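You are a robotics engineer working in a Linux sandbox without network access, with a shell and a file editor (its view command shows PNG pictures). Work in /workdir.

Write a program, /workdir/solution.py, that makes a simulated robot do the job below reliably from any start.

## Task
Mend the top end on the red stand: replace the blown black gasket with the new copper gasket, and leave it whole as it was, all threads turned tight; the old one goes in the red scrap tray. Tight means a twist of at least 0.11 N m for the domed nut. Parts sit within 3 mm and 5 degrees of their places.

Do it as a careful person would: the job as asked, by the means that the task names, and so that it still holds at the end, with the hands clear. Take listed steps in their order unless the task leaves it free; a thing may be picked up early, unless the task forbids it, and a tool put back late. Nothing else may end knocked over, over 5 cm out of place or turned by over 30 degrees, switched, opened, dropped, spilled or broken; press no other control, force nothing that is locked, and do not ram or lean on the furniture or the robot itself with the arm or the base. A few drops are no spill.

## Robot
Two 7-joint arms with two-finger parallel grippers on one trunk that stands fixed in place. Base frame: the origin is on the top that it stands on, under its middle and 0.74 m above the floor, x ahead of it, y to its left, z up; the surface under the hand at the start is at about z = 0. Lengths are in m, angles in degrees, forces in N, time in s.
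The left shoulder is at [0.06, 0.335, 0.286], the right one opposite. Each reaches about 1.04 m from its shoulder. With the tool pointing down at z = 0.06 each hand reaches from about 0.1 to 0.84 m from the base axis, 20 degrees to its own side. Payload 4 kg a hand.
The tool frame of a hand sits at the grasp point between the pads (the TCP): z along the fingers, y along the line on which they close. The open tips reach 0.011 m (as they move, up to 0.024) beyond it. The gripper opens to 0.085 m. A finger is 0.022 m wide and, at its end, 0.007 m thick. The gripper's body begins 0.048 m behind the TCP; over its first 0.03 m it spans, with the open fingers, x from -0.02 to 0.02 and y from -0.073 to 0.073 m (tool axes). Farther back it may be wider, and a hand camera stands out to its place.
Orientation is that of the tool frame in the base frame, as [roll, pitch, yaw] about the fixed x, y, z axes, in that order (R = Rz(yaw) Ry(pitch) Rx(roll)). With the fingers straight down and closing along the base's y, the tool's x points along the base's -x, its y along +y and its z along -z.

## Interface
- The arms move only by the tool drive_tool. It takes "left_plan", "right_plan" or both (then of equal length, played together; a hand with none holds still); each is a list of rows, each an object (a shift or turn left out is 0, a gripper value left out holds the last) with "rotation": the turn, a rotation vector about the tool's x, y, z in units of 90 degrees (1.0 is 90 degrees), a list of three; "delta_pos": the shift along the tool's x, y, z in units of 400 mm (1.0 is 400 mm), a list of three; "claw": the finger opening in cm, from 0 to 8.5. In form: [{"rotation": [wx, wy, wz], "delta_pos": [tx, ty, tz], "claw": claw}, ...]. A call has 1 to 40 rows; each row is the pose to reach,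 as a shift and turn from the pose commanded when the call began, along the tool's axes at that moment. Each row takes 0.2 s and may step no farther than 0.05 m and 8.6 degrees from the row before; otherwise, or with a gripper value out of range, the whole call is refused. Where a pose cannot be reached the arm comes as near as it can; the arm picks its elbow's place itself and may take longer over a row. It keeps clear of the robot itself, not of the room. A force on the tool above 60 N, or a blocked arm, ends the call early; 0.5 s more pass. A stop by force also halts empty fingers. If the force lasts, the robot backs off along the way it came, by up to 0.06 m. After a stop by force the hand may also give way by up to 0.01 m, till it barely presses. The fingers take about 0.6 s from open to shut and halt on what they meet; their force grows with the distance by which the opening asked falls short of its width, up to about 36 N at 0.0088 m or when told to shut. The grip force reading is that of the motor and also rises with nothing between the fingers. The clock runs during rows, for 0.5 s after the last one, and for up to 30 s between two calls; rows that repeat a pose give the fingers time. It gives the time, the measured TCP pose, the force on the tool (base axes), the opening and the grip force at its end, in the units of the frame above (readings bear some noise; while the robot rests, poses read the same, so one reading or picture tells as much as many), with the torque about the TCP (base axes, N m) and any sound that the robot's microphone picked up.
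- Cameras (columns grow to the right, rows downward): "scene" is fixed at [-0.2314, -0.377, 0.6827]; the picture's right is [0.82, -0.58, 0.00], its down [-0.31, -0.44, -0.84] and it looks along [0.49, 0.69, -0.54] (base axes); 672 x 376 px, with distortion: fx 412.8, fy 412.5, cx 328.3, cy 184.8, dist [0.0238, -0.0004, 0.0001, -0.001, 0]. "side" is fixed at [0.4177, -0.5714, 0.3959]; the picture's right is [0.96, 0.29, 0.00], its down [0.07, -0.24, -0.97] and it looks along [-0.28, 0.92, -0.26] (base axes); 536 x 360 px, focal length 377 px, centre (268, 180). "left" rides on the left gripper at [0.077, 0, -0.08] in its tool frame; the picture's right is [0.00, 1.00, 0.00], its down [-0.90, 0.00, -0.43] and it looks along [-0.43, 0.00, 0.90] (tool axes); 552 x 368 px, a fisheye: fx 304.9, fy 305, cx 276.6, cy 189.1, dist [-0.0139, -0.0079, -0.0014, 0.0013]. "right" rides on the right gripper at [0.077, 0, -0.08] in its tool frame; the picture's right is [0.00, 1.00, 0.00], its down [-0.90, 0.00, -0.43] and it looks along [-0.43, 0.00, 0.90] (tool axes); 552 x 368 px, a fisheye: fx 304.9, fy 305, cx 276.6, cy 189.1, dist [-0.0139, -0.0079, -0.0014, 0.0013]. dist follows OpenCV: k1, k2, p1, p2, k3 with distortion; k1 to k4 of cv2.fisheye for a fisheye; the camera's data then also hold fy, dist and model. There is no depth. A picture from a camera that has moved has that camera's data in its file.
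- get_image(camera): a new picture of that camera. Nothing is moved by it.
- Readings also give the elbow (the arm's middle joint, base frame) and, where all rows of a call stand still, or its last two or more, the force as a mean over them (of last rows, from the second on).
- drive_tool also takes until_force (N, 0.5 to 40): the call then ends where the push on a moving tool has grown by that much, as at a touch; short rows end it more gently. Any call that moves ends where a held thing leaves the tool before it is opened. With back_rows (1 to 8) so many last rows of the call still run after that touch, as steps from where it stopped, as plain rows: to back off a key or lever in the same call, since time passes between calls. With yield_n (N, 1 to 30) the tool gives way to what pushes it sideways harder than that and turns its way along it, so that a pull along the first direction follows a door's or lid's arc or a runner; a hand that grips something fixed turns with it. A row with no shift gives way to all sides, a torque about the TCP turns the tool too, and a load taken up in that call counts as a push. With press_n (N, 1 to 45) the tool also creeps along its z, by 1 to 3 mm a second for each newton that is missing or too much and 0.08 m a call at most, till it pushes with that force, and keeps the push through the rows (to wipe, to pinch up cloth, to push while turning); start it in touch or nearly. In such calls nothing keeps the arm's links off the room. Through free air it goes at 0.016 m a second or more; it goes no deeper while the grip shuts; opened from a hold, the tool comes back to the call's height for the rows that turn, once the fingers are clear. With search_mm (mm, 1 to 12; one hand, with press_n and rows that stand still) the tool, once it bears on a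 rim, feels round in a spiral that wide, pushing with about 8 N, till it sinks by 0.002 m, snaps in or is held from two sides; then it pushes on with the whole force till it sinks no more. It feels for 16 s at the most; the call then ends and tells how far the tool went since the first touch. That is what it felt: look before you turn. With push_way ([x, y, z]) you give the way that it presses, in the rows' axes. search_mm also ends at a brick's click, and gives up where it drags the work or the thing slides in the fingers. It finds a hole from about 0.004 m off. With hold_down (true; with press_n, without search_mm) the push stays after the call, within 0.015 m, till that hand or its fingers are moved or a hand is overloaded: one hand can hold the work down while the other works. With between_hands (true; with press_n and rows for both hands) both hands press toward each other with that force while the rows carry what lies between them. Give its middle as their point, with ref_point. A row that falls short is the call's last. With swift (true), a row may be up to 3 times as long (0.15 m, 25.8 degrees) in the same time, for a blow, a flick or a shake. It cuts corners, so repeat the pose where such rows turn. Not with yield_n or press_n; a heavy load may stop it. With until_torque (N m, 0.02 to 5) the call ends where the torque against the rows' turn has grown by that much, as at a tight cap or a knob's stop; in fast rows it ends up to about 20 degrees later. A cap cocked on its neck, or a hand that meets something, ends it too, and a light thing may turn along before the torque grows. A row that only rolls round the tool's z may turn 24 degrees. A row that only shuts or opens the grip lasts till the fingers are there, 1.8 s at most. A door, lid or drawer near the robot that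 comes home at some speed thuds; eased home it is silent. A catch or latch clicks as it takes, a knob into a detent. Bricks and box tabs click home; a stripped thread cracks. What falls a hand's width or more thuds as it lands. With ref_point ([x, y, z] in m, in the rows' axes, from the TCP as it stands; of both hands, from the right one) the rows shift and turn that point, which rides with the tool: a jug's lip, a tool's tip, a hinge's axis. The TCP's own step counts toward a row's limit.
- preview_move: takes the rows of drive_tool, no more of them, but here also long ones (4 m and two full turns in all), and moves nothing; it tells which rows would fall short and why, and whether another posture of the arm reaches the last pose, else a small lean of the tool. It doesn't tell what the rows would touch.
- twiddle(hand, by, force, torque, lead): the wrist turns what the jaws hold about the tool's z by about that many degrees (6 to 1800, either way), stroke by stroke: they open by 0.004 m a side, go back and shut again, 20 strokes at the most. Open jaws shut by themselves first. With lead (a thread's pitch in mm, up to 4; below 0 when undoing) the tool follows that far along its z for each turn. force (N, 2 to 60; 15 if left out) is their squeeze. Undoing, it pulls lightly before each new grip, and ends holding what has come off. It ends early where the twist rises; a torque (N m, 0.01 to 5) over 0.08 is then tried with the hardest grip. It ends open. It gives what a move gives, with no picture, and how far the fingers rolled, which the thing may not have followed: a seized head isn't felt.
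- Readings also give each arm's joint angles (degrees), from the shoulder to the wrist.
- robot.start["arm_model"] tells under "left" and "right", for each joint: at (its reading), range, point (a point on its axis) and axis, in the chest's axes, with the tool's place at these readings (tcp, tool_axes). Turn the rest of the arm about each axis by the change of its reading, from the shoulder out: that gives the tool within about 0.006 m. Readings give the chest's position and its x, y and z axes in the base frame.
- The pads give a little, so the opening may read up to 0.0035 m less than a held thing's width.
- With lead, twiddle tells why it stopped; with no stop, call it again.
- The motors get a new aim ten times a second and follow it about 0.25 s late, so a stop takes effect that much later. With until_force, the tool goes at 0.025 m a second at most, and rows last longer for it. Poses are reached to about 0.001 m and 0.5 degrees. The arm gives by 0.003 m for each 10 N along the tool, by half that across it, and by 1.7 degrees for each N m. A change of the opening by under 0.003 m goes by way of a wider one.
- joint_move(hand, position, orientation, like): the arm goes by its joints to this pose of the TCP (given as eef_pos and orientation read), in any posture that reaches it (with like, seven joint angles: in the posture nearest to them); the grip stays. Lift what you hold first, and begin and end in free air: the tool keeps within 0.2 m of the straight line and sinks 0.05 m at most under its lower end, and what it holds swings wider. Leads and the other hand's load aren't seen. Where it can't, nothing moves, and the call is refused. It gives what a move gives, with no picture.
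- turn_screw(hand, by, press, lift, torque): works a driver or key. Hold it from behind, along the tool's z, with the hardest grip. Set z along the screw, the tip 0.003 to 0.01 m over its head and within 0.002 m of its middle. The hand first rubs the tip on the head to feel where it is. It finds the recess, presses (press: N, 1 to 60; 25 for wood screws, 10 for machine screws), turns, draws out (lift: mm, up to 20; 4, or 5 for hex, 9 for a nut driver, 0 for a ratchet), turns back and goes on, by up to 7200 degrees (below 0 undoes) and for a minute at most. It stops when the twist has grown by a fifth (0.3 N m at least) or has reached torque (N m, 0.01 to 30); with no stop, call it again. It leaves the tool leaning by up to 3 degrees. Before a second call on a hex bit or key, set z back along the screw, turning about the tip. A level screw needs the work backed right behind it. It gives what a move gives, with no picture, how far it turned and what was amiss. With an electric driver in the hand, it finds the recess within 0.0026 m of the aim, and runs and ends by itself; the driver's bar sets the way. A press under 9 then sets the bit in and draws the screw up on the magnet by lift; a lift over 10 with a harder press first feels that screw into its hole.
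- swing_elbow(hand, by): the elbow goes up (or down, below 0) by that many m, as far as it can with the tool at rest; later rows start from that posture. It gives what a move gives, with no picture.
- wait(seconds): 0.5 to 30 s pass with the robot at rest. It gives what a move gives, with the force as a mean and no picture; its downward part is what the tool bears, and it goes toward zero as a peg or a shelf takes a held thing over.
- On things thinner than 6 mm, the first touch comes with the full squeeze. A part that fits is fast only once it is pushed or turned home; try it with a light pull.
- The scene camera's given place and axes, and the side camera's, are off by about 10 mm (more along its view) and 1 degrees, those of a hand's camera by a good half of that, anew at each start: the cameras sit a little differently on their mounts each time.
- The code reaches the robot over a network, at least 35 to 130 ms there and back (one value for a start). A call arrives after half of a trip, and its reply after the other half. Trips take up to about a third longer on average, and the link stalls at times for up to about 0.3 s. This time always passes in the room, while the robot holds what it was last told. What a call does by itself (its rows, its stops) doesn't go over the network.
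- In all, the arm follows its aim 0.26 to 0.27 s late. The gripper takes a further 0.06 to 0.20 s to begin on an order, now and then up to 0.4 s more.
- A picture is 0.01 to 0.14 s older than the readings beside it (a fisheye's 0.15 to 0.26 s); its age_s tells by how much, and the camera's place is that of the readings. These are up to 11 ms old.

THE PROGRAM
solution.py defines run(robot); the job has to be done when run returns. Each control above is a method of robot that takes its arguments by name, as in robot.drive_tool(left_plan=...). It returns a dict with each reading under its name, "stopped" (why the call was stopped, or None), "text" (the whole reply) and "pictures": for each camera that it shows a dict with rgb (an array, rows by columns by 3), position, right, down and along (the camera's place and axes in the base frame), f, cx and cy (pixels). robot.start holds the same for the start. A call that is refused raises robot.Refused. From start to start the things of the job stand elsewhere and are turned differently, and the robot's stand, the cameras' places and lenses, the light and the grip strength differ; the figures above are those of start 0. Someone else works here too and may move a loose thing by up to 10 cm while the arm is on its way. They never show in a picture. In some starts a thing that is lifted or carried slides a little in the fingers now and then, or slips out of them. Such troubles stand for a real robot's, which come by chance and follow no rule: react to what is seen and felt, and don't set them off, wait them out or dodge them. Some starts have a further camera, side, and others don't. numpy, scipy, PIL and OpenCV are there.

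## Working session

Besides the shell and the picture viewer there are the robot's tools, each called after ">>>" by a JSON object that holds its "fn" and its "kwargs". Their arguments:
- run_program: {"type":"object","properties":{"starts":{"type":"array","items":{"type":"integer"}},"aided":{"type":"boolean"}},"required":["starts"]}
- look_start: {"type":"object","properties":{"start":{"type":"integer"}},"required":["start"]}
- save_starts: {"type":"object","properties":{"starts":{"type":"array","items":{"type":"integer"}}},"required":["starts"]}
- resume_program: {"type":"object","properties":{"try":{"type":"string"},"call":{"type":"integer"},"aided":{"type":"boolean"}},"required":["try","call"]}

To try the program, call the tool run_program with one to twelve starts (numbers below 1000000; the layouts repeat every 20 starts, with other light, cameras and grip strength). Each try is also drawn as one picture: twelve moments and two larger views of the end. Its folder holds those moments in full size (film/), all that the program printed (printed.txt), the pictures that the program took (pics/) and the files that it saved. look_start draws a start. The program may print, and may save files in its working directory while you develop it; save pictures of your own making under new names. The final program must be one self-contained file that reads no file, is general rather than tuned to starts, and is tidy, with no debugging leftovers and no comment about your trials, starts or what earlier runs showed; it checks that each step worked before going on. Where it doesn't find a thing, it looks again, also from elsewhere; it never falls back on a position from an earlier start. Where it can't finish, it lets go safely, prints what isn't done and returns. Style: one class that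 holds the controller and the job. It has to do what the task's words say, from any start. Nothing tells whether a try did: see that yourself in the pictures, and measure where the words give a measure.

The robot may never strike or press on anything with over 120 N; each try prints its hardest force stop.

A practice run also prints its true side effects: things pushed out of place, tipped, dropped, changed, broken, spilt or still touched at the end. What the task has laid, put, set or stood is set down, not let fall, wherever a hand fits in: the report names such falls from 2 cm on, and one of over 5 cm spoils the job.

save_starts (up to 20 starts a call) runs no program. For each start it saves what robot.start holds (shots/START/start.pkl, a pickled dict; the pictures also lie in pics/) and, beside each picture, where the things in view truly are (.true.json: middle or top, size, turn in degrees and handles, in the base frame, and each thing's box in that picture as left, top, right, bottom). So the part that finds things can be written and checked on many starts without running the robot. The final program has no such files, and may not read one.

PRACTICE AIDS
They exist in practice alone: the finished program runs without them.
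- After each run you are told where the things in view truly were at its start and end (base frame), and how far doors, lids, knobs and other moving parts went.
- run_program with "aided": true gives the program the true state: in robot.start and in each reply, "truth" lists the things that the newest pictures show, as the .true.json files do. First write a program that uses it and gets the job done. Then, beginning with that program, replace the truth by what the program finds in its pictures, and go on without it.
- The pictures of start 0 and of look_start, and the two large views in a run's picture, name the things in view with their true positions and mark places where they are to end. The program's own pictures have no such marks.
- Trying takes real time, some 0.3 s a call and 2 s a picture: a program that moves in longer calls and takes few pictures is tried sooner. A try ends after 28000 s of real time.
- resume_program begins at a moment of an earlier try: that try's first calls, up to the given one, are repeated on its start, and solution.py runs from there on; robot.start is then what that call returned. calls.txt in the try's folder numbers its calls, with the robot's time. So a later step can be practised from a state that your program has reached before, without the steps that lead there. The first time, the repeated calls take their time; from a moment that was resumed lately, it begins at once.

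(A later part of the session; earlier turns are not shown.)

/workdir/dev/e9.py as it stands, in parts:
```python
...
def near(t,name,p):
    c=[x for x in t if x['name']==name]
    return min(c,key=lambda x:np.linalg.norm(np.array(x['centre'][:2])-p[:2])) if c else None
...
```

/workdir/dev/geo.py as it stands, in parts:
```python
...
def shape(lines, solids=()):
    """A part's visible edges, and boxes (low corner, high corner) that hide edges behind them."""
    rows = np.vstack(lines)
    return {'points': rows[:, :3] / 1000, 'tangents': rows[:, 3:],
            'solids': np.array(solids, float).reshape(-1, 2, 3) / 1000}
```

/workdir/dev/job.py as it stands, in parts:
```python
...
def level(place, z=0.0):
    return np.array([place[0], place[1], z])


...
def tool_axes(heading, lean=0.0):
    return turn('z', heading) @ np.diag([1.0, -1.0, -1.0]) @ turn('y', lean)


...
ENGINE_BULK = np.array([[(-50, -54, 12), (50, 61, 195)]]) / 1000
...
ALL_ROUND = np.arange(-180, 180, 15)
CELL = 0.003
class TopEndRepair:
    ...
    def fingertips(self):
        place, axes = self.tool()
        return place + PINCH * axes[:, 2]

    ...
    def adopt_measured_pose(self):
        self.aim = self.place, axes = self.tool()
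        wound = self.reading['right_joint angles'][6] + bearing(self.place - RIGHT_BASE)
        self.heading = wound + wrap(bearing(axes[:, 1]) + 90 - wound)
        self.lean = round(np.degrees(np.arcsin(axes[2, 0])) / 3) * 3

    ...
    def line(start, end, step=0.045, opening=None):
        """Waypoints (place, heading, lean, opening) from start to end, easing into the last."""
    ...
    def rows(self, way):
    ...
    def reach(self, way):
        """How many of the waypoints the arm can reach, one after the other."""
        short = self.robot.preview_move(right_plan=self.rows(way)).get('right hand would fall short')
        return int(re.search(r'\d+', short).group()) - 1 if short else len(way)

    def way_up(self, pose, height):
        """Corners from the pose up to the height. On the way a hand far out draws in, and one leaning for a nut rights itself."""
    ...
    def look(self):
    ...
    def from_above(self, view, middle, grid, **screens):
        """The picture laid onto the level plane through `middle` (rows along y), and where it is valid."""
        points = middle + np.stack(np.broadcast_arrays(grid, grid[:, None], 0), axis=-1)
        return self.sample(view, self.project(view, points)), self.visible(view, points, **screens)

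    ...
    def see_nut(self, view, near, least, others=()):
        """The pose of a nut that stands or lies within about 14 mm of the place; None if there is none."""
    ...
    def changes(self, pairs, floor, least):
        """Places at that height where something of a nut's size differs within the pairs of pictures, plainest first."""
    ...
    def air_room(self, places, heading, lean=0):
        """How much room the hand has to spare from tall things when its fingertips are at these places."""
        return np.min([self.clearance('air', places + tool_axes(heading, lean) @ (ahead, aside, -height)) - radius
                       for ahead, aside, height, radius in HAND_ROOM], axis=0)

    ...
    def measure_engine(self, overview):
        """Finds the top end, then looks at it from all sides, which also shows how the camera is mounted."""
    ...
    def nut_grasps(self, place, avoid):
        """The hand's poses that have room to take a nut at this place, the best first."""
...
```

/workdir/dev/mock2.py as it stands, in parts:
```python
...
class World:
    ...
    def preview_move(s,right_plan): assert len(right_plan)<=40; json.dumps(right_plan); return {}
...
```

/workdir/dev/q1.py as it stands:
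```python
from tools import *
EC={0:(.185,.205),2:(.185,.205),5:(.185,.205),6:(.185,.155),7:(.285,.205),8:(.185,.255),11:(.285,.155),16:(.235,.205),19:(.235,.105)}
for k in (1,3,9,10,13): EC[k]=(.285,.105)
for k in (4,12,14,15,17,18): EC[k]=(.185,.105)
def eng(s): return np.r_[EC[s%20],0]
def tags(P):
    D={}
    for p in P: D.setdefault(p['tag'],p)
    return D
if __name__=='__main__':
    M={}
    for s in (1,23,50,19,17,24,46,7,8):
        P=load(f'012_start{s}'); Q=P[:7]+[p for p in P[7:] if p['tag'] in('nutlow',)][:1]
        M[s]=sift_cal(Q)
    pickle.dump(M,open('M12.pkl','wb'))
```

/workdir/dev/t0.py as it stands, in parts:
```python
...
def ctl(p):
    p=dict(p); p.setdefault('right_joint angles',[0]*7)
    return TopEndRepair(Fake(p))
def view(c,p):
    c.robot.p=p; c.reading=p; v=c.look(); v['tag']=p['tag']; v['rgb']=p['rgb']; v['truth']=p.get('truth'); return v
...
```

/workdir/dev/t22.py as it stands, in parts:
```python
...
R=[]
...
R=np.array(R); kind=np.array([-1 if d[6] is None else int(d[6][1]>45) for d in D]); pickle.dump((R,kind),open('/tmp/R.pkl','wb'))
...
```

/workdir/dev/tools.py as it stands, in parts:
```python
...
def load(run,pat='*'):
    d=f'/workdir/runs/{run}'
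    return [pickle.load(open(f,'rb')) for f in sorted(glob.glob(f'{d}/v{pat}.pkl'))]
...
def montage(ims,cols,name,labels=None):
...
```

```bash
cd /workdir/dev; cat t0.py; echo ------; cat t4.py; echo -----; cat tools.py; echo; cat ../runs/030_start164/pics/006_right.json; ls ../runs/030_start164/pics | tr '\n' ' ' | cut -c1-1500
```

```text
from q1 import *
import job, time, json
from job import *
class Fake:
    class Refused(Exception): pass
    def __init__(s,p): s.start=p; s.p=p
    def get_image(s,camera): return {'pictures':{'right':s.p}}
    def preview_move(s,**k): return {}
def ctl(p):
    p=dict(p); p.setdefault('right_joint angles',[0]*7)
    return TopEndRepair(Fake(p))
def view(c,p):
    c.robot.p=p; c.reading=p; v=c.look(); v['tag']=p['tag']; v['rgb']=p['rgb']; v['truth']=p.get('truth'); return v
def things(s):
    T={}
    for f in glob.glob(f'/workdir/shots/{s%20}/pics/*.true.json'):
        for x in json.load(open(f))['things']: T[x['name']]=x
    return T
def tr(v,name):
    for x in v['truth'] or []:
        if x['name']==name: return x
def over(c,v,model,pose,half=130,zoom=2.5):
    seen,px,n=c.outline(v,model,pose); u,w=c.project(v,pose[0][None])[0]
    M=np.array([[zoom,0,-(u-half)*zoom],[0,zoom,-(w-half)*zoom]],float)
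    im=cv2.warpAffine(v['rgb'],M,(int(2*half*zoom),)*2,flags=cv2.INTER_CUBIC); im=(255*(im/255.)**0.7).astype(np.uint8)
    for p in px: cv2.circle(im,tuple(np.rint(M@[*p,1]).astype(int)),1,(0,255,0),-1)
    return im
if __name__=='__main__':
    P=load('012_start1'); print([p['tag'] for p in P]); print(P[0].keys())
    for r in sorted(glob.glob('/workdir/runs/008*')): print(r,[p['tag'] for p in load(os.path.basename(r))][:9])
    print(things(1))
------
from t2 import *
def setup2(run,s):
    P=load(f'{run}_start{s}'); c=ctl(P[0]); c.mount,c.engine,c.poses,c.bench,c.taken=pickle.load(open(f'/workdir/runs/{run}_start{s}/state.pkl','rb')); c.gasket_seat=raised(c.engine,GASKET_SEAT); return c,P
def sw(c,v,pts):
    ok=c.visible(v,pts); return np.median(c.sample(v,c.project(v,pts[ok])[None])[0],axis=0).round(2).tolist() if ok.any() else None
if __name__=='__main__':
  ims=[]
  for s in (31,47,48,57,60,61,64,39):
    c,P=setup2('014',s); out=[]
    for p in P:
        v=view(c,p); T=truth(v,OLD_GASKET)
        if p['tag'].startswith('scrap') and T and len(out)<5 and p['right_grasp_force']<5:
            if s==31: T=c.gasket_seat
            out.append((round(T[0][2],2),sw(c,v,T[0]+OLD_GASKET['swatch']@T[1].T)[1]))
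    p=[p for p in P if p['tag']=='take.see_held'][0]; v=view(c,p)
    strip=c.engine[0]+np.array([(x,0.0492,0.096) for x in np.arange(-0.02,0.021,0.005)])@c.engine[1].T
    fin=c.engine[0]+np.array([(x,0.055,0.094) for x in np.arange(-0.02,0.021,0.005)])@c.engine[1].T
    print(s,str(out).replace('np.float64',''),'strip',sw(c,v,strip),sw(c,v,fin))
    ims.append(crop(fixed(p,c.mount),strip[4],50,4,0.7))
  c,P=setup2('014',61)
  for p in P:
    if p['tag'].endswith(('park_nut','fetch_nut')) and apart(np.array(p['right_eef_pos']),np.array([0.1746,0.0449,0]))<0.01: ims.append(crop(fixed(p,c.mount),np.array([0.1746,0.0449,0.01]),50,4,1))
  montage(ims,4,'a')
  c,P=setup2('014',47); v=view(c,P[17]); near=c.poses['scrap tray']
  for g in [near,*c.search(v,TRAY,near[0],0.03)]:
    f=c.fit([v],TRAY,g); print(g[0].round(3),f[0].round(4),round(c.agreement(v,TRAY,f),2),c.outline(v,TRAY,f)[0].mean().round(2))
-----
import pickle,glob,sys,os
import numpy as np, cv2
from scipy.spatial.transform import Rotation as Rot
def load(run,pat='*'):
    d=f'/workdir/runs/{run}'
    return [pickle.load(open(f,'rb')) for f in sorted(glob.glob(f'{d}/v{pat}.pkl'))]
def cam_axes(p):
    return np.array([p['right'],p['down'],p['along']],float).T
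def project(p,X,C=None,A=None):
    C=np.array(p['position']) if C is None else C
    A=cam_axes(p) if A is None else A
    v=(np.atleast_2d(X)-C)@A
    if p.get('model')=='fisheye':
        r=np.hypot(v[:,0],v[:,1]); th=np.arctan2(r,v[:,2]); k=p['dist']
        td=th*(1+k[0]*th**2+k[1]*th**4+k[2]*th**6+k[3]*th**8)
        s=td/np.maximum(r,1e-12)
        return np.c_[p['f']*v[:,0]*s+p['cx'],p['fy']*v[:,1]*s+p['cy']]
    x=v[:,0]/v[:,2];y=v[:,1]/v[:,2]
    if p.get('model')=='radial':
        k=p['dist'];r2=x*x+y*y;g=1+k[0]*r2+k[1]*r2*r2+k[4]*r2**3
        x,y=x*g+2*k[2]*x*y+k[3]*(r2+2*x*x),y*g+k[2]*(r2+2*y*y)+2*k[3]*x*y
    return np.c_[p['f']*x+p['cx'],p.get('fy',p['f'])*y+p['cy']]
def crop(p,X,half=100,zoom=3,gamma=1.0):
    u,v=project(p,X)[0]
    M=np.array([[zoom,0,-(u-half)*zoom],[0,zoom,-(v-half)*zoom]],float)
    im=cv2.warpAffine(p['rgb'],M,(int(2*half*zoom),int(2*half*zoom)),flags=cv2.INTER_CUBIC)
    return (255*(im/255.)**gamma).astype(np.uint8)
def montage(ims,cols,name,labels=None):
    h=max(i.shape[0] for i in ims);w=max(i.shape[1] for i in ims)
    rows=(len(ims)+cols-1)//cols
    W=np.zeros((rows*h,cols*w,3),np.uint8)
    for k,i in enumerate(ims):
        if i.ndim==2: i=np.dstack([i]*3)
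        i=np.ascontiguousarray(i)
        if labels: 
            i=i.copy(); cv2.putText(i,str(labels[k]),(3,14),0,0.5,(255,255,0),1,cv2.LINE_AA)
        W[(k//cols)*h:(k//cols)*h+i.shape[0],(k%cols)*w:(k%cols)*w+i.shape[1]]=i
    cv2.imwrite(f'/workdir/pics/{name}.png',W[:,:,::-1])
from scipy.optimize import least_squares
def rays_cam(p,uv):
    uv=np.atleast_2d(uv).astype(float)
    x=(uv[:,0]-p['cx'])/p['f'];y=(uv[:,1]-p['cy'])/p['fy'];td=np.hypot(x,y);th=td.copy();k=p['dist']
    for i in range(6): th=td/(1+k[0]*th**2+k[1]*th**4+k[2]*th**6+k[3]*th**8)
    s=np.sin(th)/np.maximum(td,1e-9)
    return np.c_[x*s,y*s,np.cos(th)]
def corr(p,m):
    A=Rot.from_matrix(cam_axes(p)).as_matrix()
    return np.array(p['position'])+A@m[:3],A@Rot.from_rotvec(m[3:6]).as_matrix()
def fixed(p,m):
    C,A=corr(p,m);q=dict(p);q['position']=C;q['right'],q['down'],q['along']=A.T;return q
def sift_cal(P,verbose=True):
    sift=cv2.SIFT_create(contrastThreshold=0.02,enable_precise_upscale=True)
    F=[]
    for p in P:
        g=cv2.cvtColor(p['rgb'],cv2.COLOR_RGB2GRAY);mask=np.full(g.shape,255,np.uint8);mask[225:]=0
        k,d=sift.detectAndCompute(g,mask);F.append((rays_cam(p,[x.pt for x in k]),d))
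    M=[];bf=cv2.BFMatcher()
    for i in range(len(P)):
        for j in range(i):
            if np.linalg.norm(np.array(P[i]['position'])-P[j]['position'])<0.03: continue
            m=[(a.queryIdx,a.trainIdx) for a,b in bf.knnMatch(F[i][1],F[j][1],k=2) if a.distance<0.7*b.distance]
            if len(m)>3: m=np.array(m);M.append((i,j,F[i][0][m[:,0]],F[j][0][m[:,1]]))
    def res(m):
        cs=[corr(p,m) for p in P];out=[]
        for i,j,a,b in M:
            a=a@cs[i][1].T;b=b@cs[j][1].T;t=cs[j][0]-cs[i][0]
            na=np.cross(t,a);nb=np.cross(t,b)
            out.append(305*(na*b).sum(1)/np.sqrt((na**2).sum(1)+(nb**2).sum(1)))
        return np.concatenate(out)
    m=np.zeros(6)
    for fs in (5,1.5,0.5):
        r=least_squares(res,m,loss='cauchy',f_scale=fs,x_scale=[0.001]*3+[0.003]*3);m=r.x
    e=res(m)
    if verbose: print('n',len(e),'inl',(abs(e)<1).sum(),'rms',e[abs(e)<1].std().round(2),'t',(m[:3]*1000).round(2),'w',np.degrees(m[3:]).round(2))
    return m
def ortho(p,O,U,V,hu,hv,res=0.0002,grid=0.005,gamma=1.0):
    a=np.arange(-hu,hu+1e-9,res);b=np.arange(-hv,hv+1e-9,res)
    X=np.array(O)+a[None,:,None]*np.array(U)-b[:,None,None]*np.array(V)
    uv=project(p,X.reshape(-1,3)).reshape(len(b),len(a),2).astype(np.float32)
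    im=cv2.remap(p['rgb'],uv[...,0],uv[...,1],cv2.INTER_CUBIC)
    im=(255*(im/255.)**gamma).astype(np.uint8)
    if grid:
        for x in np.arange(-int(hu/grid),int(hu/grid)+1):
            for y in np.arange(-int(hv/grid),int(hv/grid)+1):
                c=(int(round((x*grid+hu)/res)),int(round((hv-y*grid)/res)))
                cv2.circle(im,c,2 if x%2==0 and y%2==0 else 0,(255,0,255) if x and y else (0,255,0),-1)
    return im

{"position": [0.1731, 0.0815, 0.5003], "right": [-0.0005, 1.0, -0.0004], "down": [0.903, 0.0006, 0.4298], "along": [0.4298, -0.0001, -0.903], "f": 304.9, "cx": 276.6, "cy": 189.1, "fy": 305.0, "dist": [-0.0139, -0.0079, -0.0014, 0.0013], "model": "fisheye", "age_s": 0.195}000_left.json 000_left.png 000_right.json 000_right.png 000_scene.json 000_scene.png 000_side.json 000_side.png 006_right.json 006_right.png 012_right.json 012_right.png 017_right.json 017_right.png 021_right.json 021_right.png 026_right.json 026_right.png 030_right.json 030_right.png 075_right.json 075_right.png 116_right.json 116_right.png 155_right.json 155_right.png 190_right.json 190_right.png 196_right.json 196_right.png 205_right.json 205_right.png 207_right.json 207_right.png 219_right.json 219_right.png 224_right.json 224_right.png 228_right.json 228_right.png 233_right.json 233_right.png 234_right.json 234_right.png 242_right.json 242_right.png 244_right.json 244_right.png 247_right.json 247_right.png 254_right.json 254_right.png 260_right.json 260_right.png 264_right.json 264_right.png 267_right.json 267_right.png 272_right.json 272_right.png 280_right.json 280_right.png 288_right.json 288_right.png 293_right.json 293_right.png 296_right.json 296_right.png 301_right.json 301_right.png 309_right.json 309_right.png 362_right.json 362_right.png 411_right.json 411_right.png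 418_right.json 418_right.png 422_right.json 422_right.png 426_right.json 426_right.png 430_right.json 430_right.png 434_right.json 434_right.png 438_right.json 438_right.png 442_right.json 442_right.png 450_right.json 450_right.png 454_right.json 454_right.png 458_right.json 458_right.png 462_right.json 462_right.png 466_right.json 466_right.png 470_right.json 470_right.png 474_right.json 474_right.
```

```bash
cd /workdir/dev; sed -n 207,226p ../runs/031_start170/log.txt | cut -c1-200; cat > pl.py <<'E'
import json,glob,sys,numpy as np
from scipy.spatial.transform import Rotation as R
def tool(j):
    A=np.array([j['right'],j['down'],j['along']]).T
    C=np.array([[0,1,0],[-0.903,0,-0.43],[-0.43,0,0.903]]).T
    T=R.from_matrix(A@C.T).as_matrix()
    return np.array(j['position'])-T@[0.077,0,-0.08],T
if __name__=='__main__':
    d=f'/workdir/runs/{sys.argv[1]}'; calls={int(l.split()[0]):l.split() for l in open(d+'/calls.txt')}
    for f in sorted(glob.glob(d+'/pics/*_right.json')):
        n=int(f.split('/')[-1][:3])
        if n<int(sys.argv[2]): continue
        p,T=tool(json.load(open(f)))
        print(n,calls.get(n,[0,0])[1],(p*1000).round().astype(int),'h',round(np.degrees(np.arctan2(T[1,1],T[0,1]))+90),'lean',round(np.degrees(np.arcsin(T[2,0]))))
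E
python pl.py 030_start164 0 | paste - - | column -t -s$'\t'
```

```text
  = untwist() -> None 
  = first_reachable(.) -> ([284.7,107.1,156.5] 90.151 0) 
#150 497.6 travel<approach n25 [286.5,107.4,240.9] h90.4 F[0.5,-0.3,-0.1] M[-0.03,0.03,-0.02] o78.6 g0.0    J[50.6,29.6,-19.0,81.2,9.5,71.0,20.0]
#151 498.4 settle<travel n1 [285.4,107.7,241.0] h90.4 F[0.5,0.0,-0.2] M[0.0,-0.04,-0.01] o78.6 g0.1    J[50.7,29.5,-19.0,81.3,9.5,71.0,19.9]
#152 499.2 settle<travel n1 [283.9,106.7,242.0] h89.9 F[0.0,0.5,0.3] M[-0.01,0.0,0.0] o78.6 g0.1    J[51.2,29.2,-18.8,81.7,9.8,70.8,18.9]
  = travel([284.7,107.1,241.5] 90.151 0) -> True 
   PIC 10 take_off_head.approach
  = spot(head [284.7,105.1,97.0] 0.030) -> [284.1,105.5,97.4]/[0.0,0.0,0.2] 
  = first_reachable(.) -> ([284.1,107.5,156.9] 90.175 0) 
  = approach(head) -> ([284.1,105.5,97.4]/[0.0,0.0,0.2] ([284.1,107.5,156.9] 90.175 0)) 
#155 500.2 take<take_off_head n1 [283.0,106.8,241.7] h89.9 F[-0.1,0.7,-0.8] M[-0.02,-0.04,0.02] o78.6 g0.0    J[51.2,29.2,-18.8,81.7,9.8,70.8,18.8]
#156 501.0 settle<take n1 [284.4,108.0,242.0] h89.9 F[-0.5,0.2,-1.0] M[-0.01,0.01,-0.05] o78.6 g0.1    J[51.2,29.3,-18.8,81.4,9.8,70.9,18.9]
#157 506.2 feel<take n23 [284.3,107.7,157.0] h90.2 F[0.3,-0.8,-0.6] M[-0.02,-0.02,0.0] o78.6 g0.1 {'until_force': 8.5}   J[51.6,34.4,-17.8,89.9,12.0,57.5,17.2]
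#158 507.6 grip<take n2 [284.7,107.9,157.4] h90.1 F[2.8,-0.1,0.2] M[0.01,-0.22,-0.1] o65.5 g22.4    J[51.6,34.4,-17.8,89.9,12.1,57.4,17.1]
#159 509.2 feel<take n5 [284.2,108.3,168.7] h90.2 F[-0.1,-0.3,0.4] M[-0.02,-0.32,-0.14] o65.5 g23.3 {'until_force': 25}   J[51.6,33.5,-18.0,89.1,11.8,59.0,17.4]
#160 513.0 feel<leave_gasket n16 [284.4,108.5,229.5] h90.1 F[-0.4,0.8,-10.3] M[0.02,0.0,0.02] o65.5 g23.5 {'until_force': 15}   J[50.9,29.9,-19.1,82.9,10.2,68.7,18.8]
   PIC 11 take.leave_gasket
#162 517.3 feel<leave_gasket n20 [284.7,108.0,168.9] h90.1 F[0.3,-0.7,-9.6] M[0.04,-0.05,0.0] o65.5 g22.5 {'until_force': 8} STOP stopped in row 18 (right hand): the force on the tool changed by as mu
#163 518.5 feel<leave_gasket n3 [284.8,108.2,168.9] h90.1 F[-1.4,-4.4,6.3] M[-0.05,0.26,0.04] o65.5 g22.3 {'until_force': 25}   J[51.1,33.6,-18.4,89.0,11.8,59.2,17.4]
#164 523.3 leave_gasket<take n21 [285.0,108.8,168.1] h89.8 F[-0.8,-1.5,4.1] M[-0.07,0.23,-0.3] o65.5 g22.7    J[51.0,33.9,-18.4,88.6,11.6,59.4,17.3]bash: column: command not found
```

```bash
cd /workdir/dev; python pl.py 030_start165 60 | paste - - | column -t -s$'\t'; awk '$1>400{printf "%s:%s:%s ", $1,$2,substr($4,1,1)}' ../runs/030_start165/calls.txt | cut -c1-1200; echo; echo; python pl.py 030_start168 200 | paste - - | column -t -s$'\t'; awk '$1>270{printf "%s:%s:%s ", $1,$2,substr($4,1,1)}' ../runs/030_start168/calls.txt; echo; echo;  python pl.py 030_start170 380 | paste - - | column -t -s$'\t'
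```

```text
401:921.9:p 402:924.2:d 403:924.3:g 404:924.4:p 405:924.5:p 406:928.2:d 407:928.3:g 408:934.1:p 409:934.1:p 410:934.2:p 411:934.3:p 412:934.3:p 413:934.4:p 414:939.5:d 415:939.5:p 416:939.6:p 417:942.4:d 418:943.3:d 419:944.2:d 420:948.6:d 421:948.8:g 422:949.9:d 423:950.6:d 424:951.4:d 425:955.1:d 426:955.9:d 427:957.1:d 428:958.5:d 429:958.9:p 430:959.0:p 431:959.0:p 432:959.1:p 433:959.2:p 434:959.2:p 435:959.3:p 436:959.4:p 437:959.4:p 438:959.5:p 439:959.6:p 440:959.6:p 441:959.7:p 442:959.8:p 443:959.8:p 444:959.9:p 445:960.0:p 446:960.0:p 447:960.3:p 448:960.3:p 449:960.4:p 450:960.5:p 451:960.5:p 452:960.6:p 453:960.6:p 454:960.7:p 455:960.8:p 456:960.8:p 457:960.9:p 458:961.0:p 459:961.0:p 460:961.1:p 461:961.2:p 462:961.2:p 463:961.3:p 464:961.4:p 465:961.4:p 466:961.5:p 467:961.6:p 468:961.6:p 469:961.7:p 470:961.8:p 471:961.9:p 472:961.9:p 473:962.0:p 474:962.1:p 475:962.1:p 476:962.2:p 477:962.3:p 478:962.3:p 479:962.4:p 480:962.4:p 481:962.5:p 482:962.6:p 483:962.6:p 484:962.7:p 485:962.8:p 486:962.8:p 487:962.9:p 488:963.0:p 489:963.0:p 490:963.1:p 491:963.2:p 492:963.2:p 493:963.3:p 494:963.4:p 495:963.4:p 496:963.5:p 497:963.6:p 498:963.6:p 499:963.7:p 500:963.8:p 


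271:678.1:d 272:678.1:g 273:679.6:d 274:679.6:p 275:679.7:p 276:681.7:d 277:681.7:g 278:681.8:p 279:681.9:p 280:681.9:p 281:685.9:d 282:686.7:d 283:687.5:d 284:687.6:g 285:687.8:p 286:688.6:d 287:689.4:d 288:694.6:d 289:696.0:d 290:697.4:d 291:697.4:g 292:697.6:p 293:697.6:p 294:700.1:d 295:701.5:d 296:702.9:d 297:704.5:d 298:704.5:p 299:704.6:p 300:705.6:d 301:706.5:d 302:707.2:d 
bash: column: command not found
bash: column: command not found
bash: column: command not found
```

```bash
cd /workdir/dev; echo 164; python pl.py 030_start164 60 | paste - - - ; echo 165; python pl.py 030_start165 60 | paste - - -; echo 168;  python pl.py 030_start168 230 | paste - - -; echo 170;  python pl.py 030_start170 380 | paste - - -
```

```text
164
75 212.0 [388 -58  80] h 180 lean 0	116 360.2 [ 57 191  80] h 255 lean 0	155 476.6 [221 226  80] h 90 lean 0
190 523.1 [ 53 134  80] h 90 lean 0	196 531.7 [186 108 241] h 90 lean 0	205 546.3 [186 109 229] h 90 lean 0
207 547.6 [185 108 260] h 90 lean 0	219 569.0 [317 109 145] h 89 lean 0	224 576.5 [185  36 220] h 90 lean 15
228 583.4 [184  37 115] h 90 lean 15	233 586.7 [184  37 218] h 90 lean 15	234 586.8 [184  37 218] h 90 lean 15
242 593.5 [173 -32  62] h -89 lean 15	244 595.0 [173 -32  30] h -89 lean 15	247 603.5 [172 -32 200] h -89 lean 15
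254 610.8 [ 314 -112  125] h 92 lean 15	260 619.9 [ 315 -112   51] h 92 lean 15	264 620.1 [185  38 216] h 90 lean 15
267 627.2 [185  37 115] h 90 lean 15	272 631.8 [185  37 220] h 90 lean 15	280 644.4 [317 109 145] h 90 lean 0
288 654.4 [316 108  72] h 89 lean 0	293 676.7 [186 109 257] h 89 lean 0	296 692.4 [186 108 158] h 90 lean 0
301 719.9 [186 109 242] h 90 lean 0	309 737.6 [388 -58  80] h 180 lean 0	362 870.1 [ 57 190  81] h 255 lean 0
411 929.0 [222 226  80] h 90 lean 0	418 936.0 [222 226  78] h 90 lean 0	422 938.5 [251  80 419] h 180 lean 0
426 942.4 [189 101 300] h 180 lean 0	430 953.4 [179  90 299] h 90 lean 0	434 958.1 [169 101 299] h 0 lean 0
438 967.9 [259 101 340] h 0 lean 0	442 974.9 [179 111 299] h -90 lean 0	450 988.4 [272   3  80] h -45 lean 0
454 997.5 [249  80 421] h 180 lean 0	458 1000.2 [188 101 300] h 180 lean 0	462 1003.8 [177  91 300] h 90 lean 0
466 1007.3 [168 100 301] h 0 lean 0	470 1009.9 [256 101 341] h 0 lean 0	474 1013.8 [177 110 300] h -90 lean 0
480 1028.2 [155   3  79] h -60 lean -20	494 1050.4 [274   3  80] h -30 lean 0	503 1057.5 [251  80 420] h 180 lean 0
507 1060.0 [190 102 300] h 180 lean 0	511 1069.5 [179  91 300] h 90 lean 0	515 1078.7 [169 100 300] h 0 lean 0
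519 1083.2 [258 101 340] h 0 lean 0	523 1089.1 [179 112 301] h -90 lean 0	529 1099.9 [227 -13  79] h 255 lean 0
535 1115.8 [222   1  79] h -75 lean 0	540 1126.8 [250  81 420] h 180 lean 0	544 1130.9 [189 101 299] h 180 lean 0
548 1137.9 [178  91 299] h 90 lean 0	552 1142.6 [169 102 300] h 0 lean 0	556 1154.4 [258 100 340] h 0 lean 0
560 1159.5 [177 111 299] h -90 lean 0	567 1171.2 [227 -14  79] h 255 lean 0	574 0 [220   2  80] h -75 lean 0
580 0 [109 -17  80] h -30 lean -20	587 0 [ 226 -163   80] h 105 lean -20	602 0 [155   3  79] h -60 lean -20
609 0 [287  14  79] h 255 lean 0		
165
73 211.1 [277 -46  80] h 60 lean 0	117 364.8 [ 14 196  80] h 225 lean 0	155 490.6 [224 319  80] h 45 lean 0
189 532.0 [ 67 128  80] h 90 lean 0	195 540.6 [184 207 242] h 90 lean 0	203 554.6 [184 206 229] h 90 lean 0
205 555.4 [183 206 259] h 90 lean 0	218 569.5 [317 213 144] h 90 lean 0	225 583.9 [184 136 220] h 90 lean 15
229 586.5 [183 137 115] h 90 lean 15	233 594.1 [183 136 220] h 90 lean 15	234 595.4 [183 136 220] h 90 lean 15
240 599.1 [171 -33  64] h 91 lean 16	242 599.4 [170 -33  30] h 91 lean 15	246 603.8 [170 -34 200] h 91 lean 15
252 612.7 [324  19 127] h 91 lean 15	258 620.7 [326  20  50] h 91 lean 15	264 630.3 [184 137 215] h 91 lean 15
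270 632.3 [185 136 114] h 91 lean 15	277 641.6 [184 137 220] h 90 lean 15	282 645.9 [316 213 144] h 90 lean 0
288 658.5 [316 213  71] h 90 lean 0	292 666.5 [185 207 256] h 90 lean 0	298 696.5 [185 208 156] h 90 lean 0
305 736.3 [185 208 242] h 90 lean 0	312 750.1 [277 -46  81] h 60 lean 0	362 877.7 [ 14 196  80] h 225 lean 0
421 948.8 [224 319  81] h 45 lean 0	427 957.1 [224 319  80] h 45 lean 0	431 959.0 [250  81 419] h 180 lean 0
436 959.4 [194 207 300] h 180 lean 0	440 959.6 [184 196 301] h 90 lean 0	444 959.9 [174 206 300] h 0 lean 0
448 960.3 [264 207 340] h 0 lean 0	452 960.6 [184 216 300] h 270 lean 0	466 961.5 [182 383  80] h -15 lean -20
168
232 618.4 [ 57 135  80] h 90 lean 0	238 633.1 [184 258 242] h 90 lean 0	246 642.7 [184 258 229] h 90 lean 0
248 646.0 [184 257 258] h 90 lean 0	261 662.6 [316 266 144] h 90 lean 0	268 670.3 [185 186 220] h 90 lean 15
273 679.6 [183 187 114] h 90 lean 15	277 681.7 [184 187 217] h 90 lean 15	278 681.8 [184 187 217] h 90 lean 15
284 687.6 [171  18  62] h 89 lean 15	286 688.6 [170  19  30] h 89 lean 15	289 696.0 [171  18 200] h 89 lean 15
294 700.1 [309  68 126] h 85 lean 15	302 707.2 [310  68  50] h 85 lean 15	308 0 [183 185 216] h 89 lean 15
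313 0 [184 184 114] h 90 lean 15	318 0 [184 186 220] h 90 lean 15	325 0 [316 265 145] h 91 lean 0
332 0 [315 264  72] h 90 lean 0		
170
413 1019.7 [414 178  81] h 270 lean 0	462 1077.2 [167 -12  80] h -15 lean 0	478 1091.1 [179   2  79] h -15 lean 0
482 1102.3 [250  80 420] h 180 lean 0	486 1107.1 [295 117 299] h 180 lean 0	490 1113.0 [285 106 300] h 90 lean 0
495 1123.2 [275 116 299] h 0 lean 0	499 0 [365 116 339] h 0 lean 0	503 0 [284 126 299] h -90 lean 0
507 0 [250  80 419] h 180 lean 0	511 0 [295 116 299] h 180 lean 0	515 0 [285 106 300] h 90 lean 0
519 0 [275 116 300] h 0 lean 0	523 0 [366 117 339] h 0 lean 0	527 0 [285 125 299] h -90 lean 0
533 0 [383 -45  80] h -75 lean 0		
```

```bash
cd /workdir/dev; cat > rb.py <<'E'
from t0 import *
from pl import tool as cam_tool
from tools import montage, crop, fixed
from PIL import Image
def cload(run):
    out=[]
    for f in sorted(glob.glob(f'/workdir/runs/{run}/pics/*_right.json'))[1:]:
        j=json.load(open(f)); p,T=cam_tool(j)
        j.update(rgb=np.array(Image.open(f[:-5]+'.png').convert('RGB')),right_eef_pos=p,right_orientation=Rotation.from_matrix(T).as_euler('xyz',degrees=True),
                 right_opening=0.085 if p[2]>0.28 else 0.03,tag=f.split('/')[-1][:3]); j['right_joint angles']=[0]*7
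        out.append(j)
    return out
def rebuild(run):
    P=cload(run); c=ctl(P[0]); it=iter(P[1:6])
    def look_from(hands):
        p=next(it); c.robot.p=c.reading=p; c.adopt_measured_pose(); return c.look()
    c.look_from=look_from; c.stow_left_arm=lambda s:None
    assert c.measure_engine(view(c,P[0]))
    del c.look_from, c.stow_left_arm
    return c,P
if __name__=='__main__':
    c,P=rebuild('030_start164'); print(c.engine[0],c.mount)
    N={p['tag']:p for p in P}
    pairs=[(view(c,N[k]),b) for k,b in zip('422 426 430 434 438 442'.split(),c.overviews)]
    print([ (x*1000).round().tolist() for x in c.changes(pairs,0,0.13)])
    place=np.array([0.176,0.279,0])
    print([(round(h[1]),h[2]) for h in c.nut_grasps(place,[])])
    for k in '411 450 480 494 529 535 567 574 580 587 602 609'.split():
        p=N[k]; v=view(c,p); c.adopt_measured_pose(); near=level(c.fingertips()+tool_axes(c.heading,c.lean)[:,2]*0.0)
        print(k,near.round(3),c.see_nut(v,near,0.3))
    montage([N[k]['rgb'] for k in '411 426 450 480 494 529'.split()],2,'a','411 426 450 480 494 529'.split())
E
python rb.py
```

```text
[0.18515943 0.10549611 0.        ] [ 0.00349417  0.00514607 -0.00174368 -0.00721277  0.0038122  -0.00343999]
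[[54.0, 133.0, 0.0], [176.0, 279.0, 0.0], [272.0, 2.0, 0.0]]
[]
411 [0.222 0.226 0.   ] None
450 [0.272 0.003 0.   ] (array([0.2742294 , 0.00051966, 0.        ]), array([[ 0.03602065, -0.96592583, -0.25630024],
       [-0.13443089, -0.25881905,  0.9565255 ],
       [-0.99026807,  0.        , -0.1391731 ]]))
480 [0.152 0.008 0.   ] None
494 [0.274 0.003 0.   ] (array([2.75117479e-01, 1.29158721e-04, 0.00000000e+00]), array([[ 0.03602065, -0.96592583, -0.25630024],
       [-0.13443089, -0.25881905,  0.9565255 ],
       [-0.99026807,  0.        , -0.1391731 ]]))
529 [ 0.227 -0.013  0.   ] (array([ 0.22297165, -0.00092687,  0.        ]), array([[-0.06958655, -0.8660254 ,  0.49513403],
       [-0.12052744,  0.5       ,  0.8575973 ],
       [-0.99026807,  0.        , -0.1391731 ]]))
535 [0.222 0.001 0.   ] (array([ 0.22064986, -0.00100506,  0.        ]), array([[-0.03602065, -0.96592583,  0.25630024],
       [-0.13443089,  0.25881905,  0.9565255 ],
       [-0.99026807,  0.        , -0.1391731 ]]))
567 [ 0.227 -0.014  0.   ] (array([ 0.22081223, -0.00031108,  0.        ]), array([[-0.03602065, -0.96592583,  0.25630024],
       [-0.13443089,  0.25881905,  0.9565255 ],
       [-0.99026807,  0.        , -0.1391731 ]]))
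574 [0.22  0.002 0.   ] (array([ 0.2206195 , -0.00078905,  0.        ]), array([[-0.03602065, -0.96592583,  0.25630024],
       [-0.13443089,  0.25881905,  0.9565255 ],
       [-0.99026807,  0.        , -0.1391731 ]]))
580 [ 0.104 -0.014  0.   ] (array([ 0.1158316, -0.013844 ,  0.       ]), array([[ 0.06958655, -0.8660254 , -0.49513403],
       [-0.12052744, -0.5       ,  0.8575973 ],
       [-0.99026807,  0.        , -0.1391731 ]]))
587 [ 0.228 -0.168  0.   ] (array([ 0.22362869, -0.16911754,  0.        ]), array([[-0.13443089,  0.25881905,  0.9565255 ],
       [ 0.03602065,  0.96592583, -0.25630024],
       [-0.99026807,  0.        , -0.1391731 ]]))
602 [0.152 0.008 0.   ] None
609 [0.287 0.013 0.   ] (array([0.28604671, 0.00355444, 0.        ]), array([[ 0.06958655,  0.8660254 , -0.49513403],
       [ 0.12052744, -0.5       , -0.8575973 ],
       [-0.99026807,  0.        , -0.1391731 ]]))
```

View /workdir/pics/a.png

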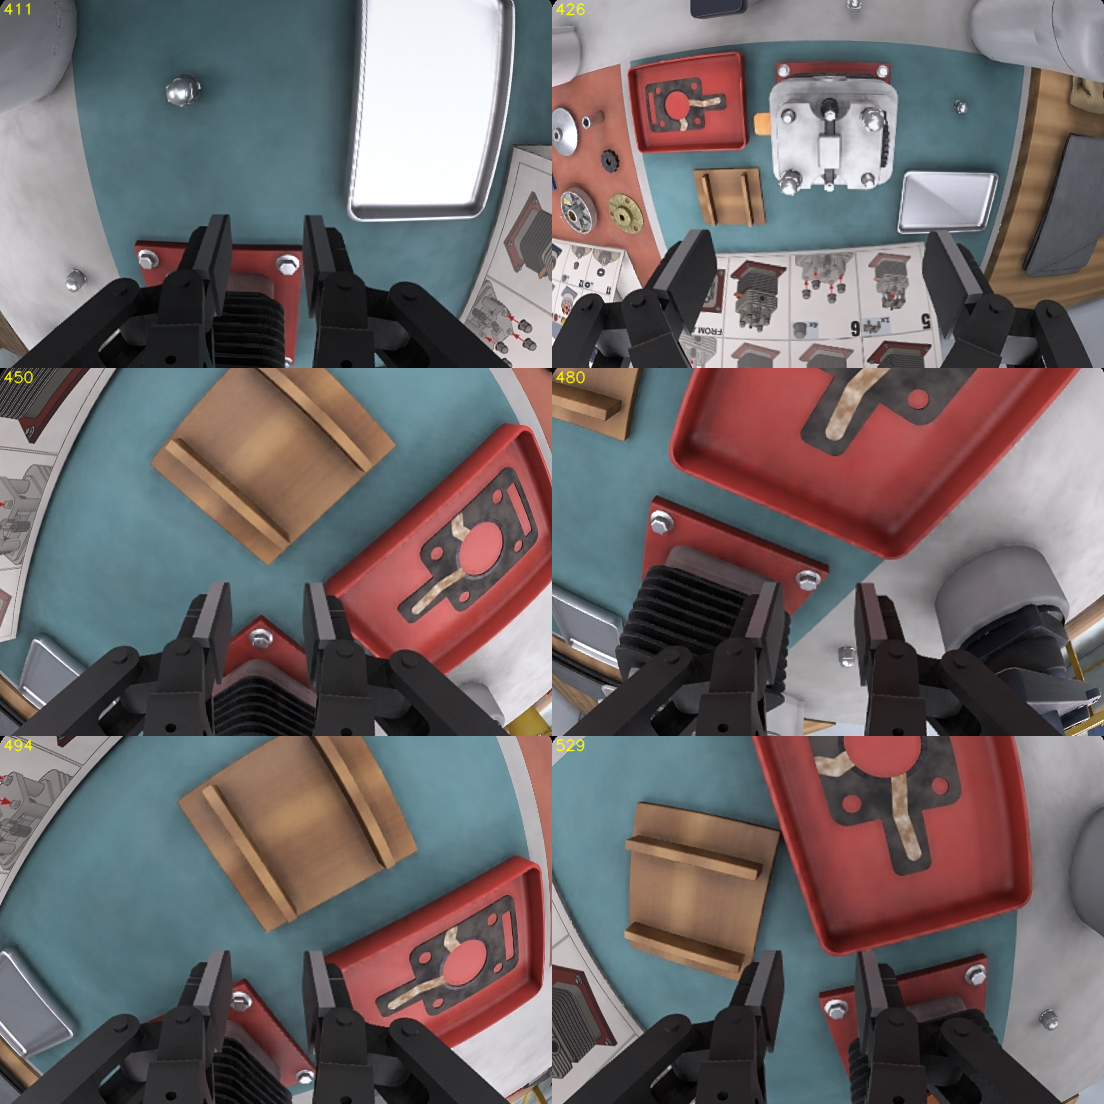

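```bash
cd /workdir/dev; cat > u1.py <<'E'
from rb import *
def show(c,extra=()):
    b=c.bench; P=b['points']; flat=P.reshape(-1,3)
    best=np.full(len(flat),-1.0)
    for h in ALL_ROUND:
        for l in (0,-20): best=np.maximum(best,c.air_room(flat,h,l))
    best=best.reshape(P.shape[:2])
    grid=np.arange(-110,111)*CELL
    lay=[c.from_above(v,c.engine[0],grid,bulk=(c.engine,ENGINE_BULK)) for v in c.overviews]
    mos=np.ma.median(np.ma.array([i for i,_ in lay],mask=[np.dstack([~v]*3) for _,v in lay]),axis=0).filled(0)
    im=np.clip(mos*130,0,255).astype(np.uint8); im2=im.copy()
    im2[b['air']==0]=(im2[b['air']==0]*0.4+(150,0,0)).astype(np.uint8)
    im2[(b['air']>0)&(best<-0.002)]=(255,255,0)
    im2[(b['ground']==0)&(b['air']>0)&(best>=-0.002)]//=2
    out=[]
    for i in (im,im2):
        i=cv2.resize(i,None,fx=2,fy=2,interpolation=cv2.INTER_NEAREST)
        for e in extra: cv2.circle(i,tuple((((np.array(e[:2])-P[0,0,:2])/CELL)*2).astype(int)),4,(0,0,255),2)
        out.append(i[::-1])
    return out
if __name__=='__main__':
    ims=[]
    for r,e in (('030_start164',[(0.176,0.279),(0.221,0.226)]),('030_start165',[(0.179,0.381),(0.224,0.319)])):
        c,P=rebuild(r); ims+=show(c,e)
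    montage(ims,2,'a')
E
python u1.py
```

```text
(no output)
```

View /workdir/pics/a.png

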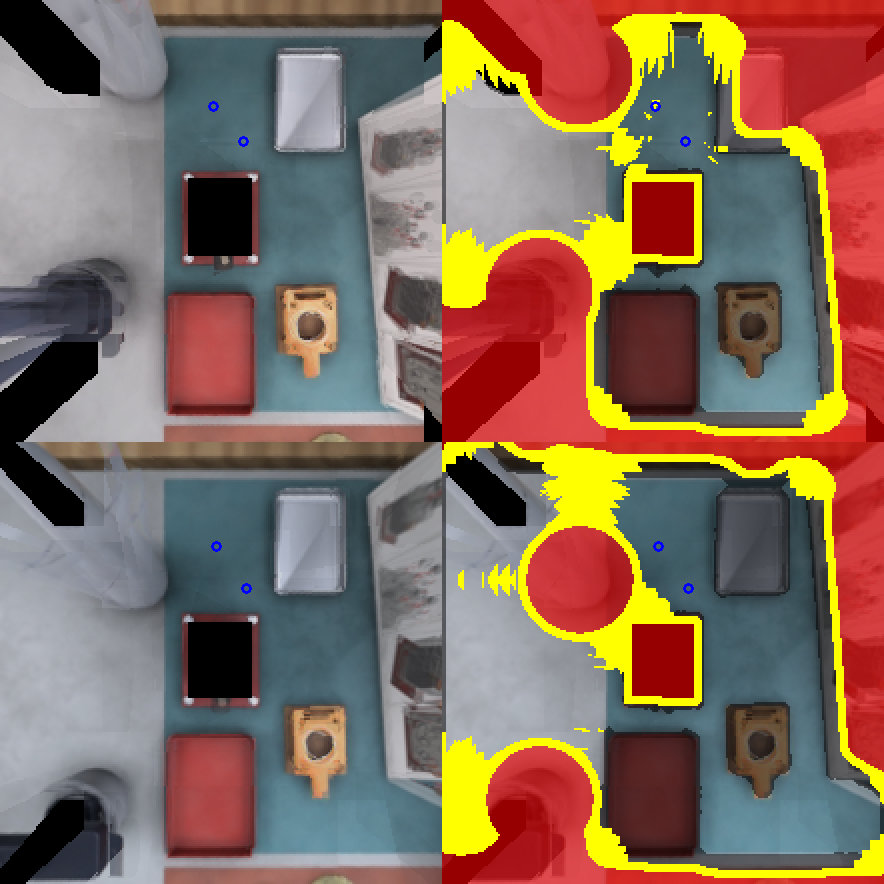

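```bash
cd /workdir/dev; cat > x9.py <<'E'

def run(robot):
    c = TopEndRepair(robot)
    r = robot.start
    print({k: r[k] for k in r if k.startswith(('right_', 'left_j', 'left_el', 'left_eef'))})
    print(c.here())
    def tell(name, corners):
        legs = [c.line(a, b) for a, b in zip(corners, corners[1:])]
        skip = sum(map(len, legs)) // (41 - len(legs)) + 1
        way = [p for leg in legs for p in leg[::-skip][::-1]]
        t = robot.preview_move(right_plan=c.rows(way))
        n = c.reach(way)
        print(name, n, len(way), way[min(n, len(way) - 1)][:3], str(t.get('right hand would fall short'))[:420])
    here = c.here()
    rise = c.way_up(here, 0.24)
    print(rise)
    tell('rise', rise)
    tell('straight', [here, (level(here[0], 0.24), here[1], here[2])])
    goal = (np.array([0.33, 0.2, 0.24]), here[1], 0)
    tell('out', [here, (level(here[0], 0.15), here[1], here[2]), goal])
    tell('rise+', rise + [goal])
    tell('rise+2', rise + [(goal[0], 60, 0)])
    tell('rise+3', rise + [(np.array([0.25, 0.3, 0.24]), 0, 0), (np.array([0.25, 0.3, 0.03]), 0, 0)])
E
cat job.py x9.py > ../solution.py
```

```text
(no output)
```

>>> {"fn": "resume_program", "kwargs": {"try": "030_start165", "call": 428}}

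```text
start 165: the program ran to its end; ended at 959 s after 12 calls; force stops 0; side effects: head nut is still touched; picture: runs/032_start165/film.png
truly, at the start (base frame, m): new copper gasket middle [0.326, 0.077, 0.021], turned -89.0 degrees; finned cylinder head middle [0.184, 0.209, 0.129], turned -90.0 degrees; camshaft middle [0.185, 0.215, 0.151], turned -90.0 degrees; rocker carrier middle [0.185, 0.205, 0.162], turned -90.0 degrees; domed nut middle [0.161, 0.234, 0.182], turned -90.0 degrees; domed nut middle [0.209, 0.234, 0.182], turned -90.0 degrees; domed nut middle [0.161, 0.176, 0.182], turned -90.0 degrees; domed nut middle [0.209, 0.176, 0.182], turned -90.0 degrees; blown black gasket middle [0.185, 0.195, 0.097], turned -90.0 degrees; scrap tray top [0.172, 0.015, 0.004], turned -90.0 degrees; top end leaflet middle [0.513, 0.25, 0.133], turned -86.0 degrees; wooden gasket rest middle [0.325, 0.092, 0.01], turned -89.0 degrees; steel parts pan middle [0.315, 0.38, 0.008], turned -90.0 degrees; folded grey shorts middle [0.342, 0.712, 0.024], turned 1.0 degrees; folded grey shorts middle [0.356, 0.705, 0.008], turned -1.0 degrees; ramp plate middle [0.35, -0.15, 0.007], turned -90.0 degrees
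truly, at the end (base frame, m): new copper gasket middle [0.184, 0.195, 0.097], turned -90.0 degrees; finned cylinder head middle [0.184, 0.209, 0.129], turned -90.0 degrees; camshaft middle [0.185, 0.215, 0.151], turned -90.0 degrees; rocker carrier middle [0.184, 0.205, 0.162], turned -90.0 degrees; domed nut middle [0.161, 0.234, 0.182], turned -88.0 degrees; domed nut middle [0.18, 0.38, 0.019], turned -15.0 degrees; domed nut middle [0.068, 0.128, 0.009], turned 30.0 degrees; domed nut middle [0.209, 0.176, 0.182], turned 139.0 degrees; blown black gasket middle [0.17, 0.024, 0.005], turned -90.0 degrees; scrap tray top [0.172, 0.015, 0.004], turned -90.0 degrees; steel parts pan middle [0.315, 0.38, 0.008], turned -90.0 degrees; wooden gasket rest middle [0.325, 0.092, 0.01], turned -89.0 degrees; top end leaflet middle [0.513, 0.25, 0.133], turned -86.0 degrees; folded grey shorts middle [0.342, 0.712, 0.024], turned 1.0 degrees; beige shorts middle [0.037, 0.711, 0.028], its own corners (two of the hem, then the upper outer ends) [[-0.037, 0.703, 0.001], [0.053, 0.804, 0.002], [0.003, 0.761, 0.023], [0.137, 0.75, 0.001]], the middle of its top edge [0.099, 0.765, 0.017], 20% lying open; red scrap tray middle [0.172, 0.015, 0.012], turned -90.0 degrees
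{'left_eef_pos': [0.0899, 0.6659, 0.4215], 'left_joint angles': [43.2, -10.0, 118.1, 80.1, 10.1, 99.8, -150.2], 'left_elbow': [0.0224, 0.3875, 0.7017], 'right_eef_pos': [0.1833, 0.3794, 0.0379], 'right_orientation': [-179.9, 20.1, -14.9], 'right_contact_force': [0.5, -0.4, -0.6], 'right_moment': [0.0, 0.01, 0.05], 'right_opening': 0.014, 'right_grasp_force': 27.2, 'right_joint angles': [70.1, 76.7, -8.3, 23.8, -12.1, 80.8, -85.0], 'right_elbow': [0.2059, 0.0535, 0.3855]}
(array([0.1833, 0.3794, 0.0379]), np.float64(-14.934366000232345), -21)
[(array([0.1833, 0.3794, 0.0379]), np.float64(-14.934366000232345), -21), (array([0.1833, 0.3794, 0.15  ]), np.float64(-14.934366000232345), -21), (array([0.17558804, 0.33502963, 0.24      ]), np.float64(-14.934366000232345), 0)]
rise 8 12 (array([0.1765076 , 0.34032027, 0.22926857]), np.float64(-14.934366000232345), np.float64(-2.5039999390741663)) row 9, 10, 11, 12 (row 9: the arm would meet the other arm; short by 0.007 m and 1.0 degrees; no clear posture reaches the last pose from here; it does with the tool turned by [13.0, 8.0, 0.0] degrees about the base axes)
straight 3 8 (array([0.1833 , 0.3794 , 0.19958]), np.float64(-14.934366000232345), -21.0) row 4, 5, 6, 7, 8 (row 4: joint 4 at its end (1 is at the shoulder); short by 0.041 m and 0.0 degrees; no clear posture reaches the last pose from here; it does with the tool turned by [14.0, -4.0, -5.0] degrees about the base axes)
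out 15 15 (array([0.33, 0.2 , 0.24]), np.float64(-14.934366000232345), 0) None
rise+ 8 20 (array([0.1765076 , 0.34032027, 0.22926857]), np.float64(-14.934366000232345), np.float64(-2.5039999390741663)) row 9, 10, 11, 12 (row 9: the arm would meet the other arm; short by 0.007 m and 1.0 degrees; another posture of the arm reaches the last pose)
rise+2 8 25 (array([0.1765076 , 0.34032027, 0.22926857]), np.float64(-14.934366000232345), np.float64(-2.5039999390741663)) row 9, 10, 11, 12 (row 9: the arm would meet the other arm; short by 0.007 m and 1.0 degrees; another posture of the arm reaches the last pose)
rise+3 8 25 (array([0.1765076 , 0.34032027, 0.22926857]), np.float64(-14.934366000232345), np.float64(-2.5039999390741663)) row 9, 10, 11, 12 (row 9: the arm would meet the other arm; short by 0.007 m and 1.0 degrees; another posture of the arm reaches the last pose)
```

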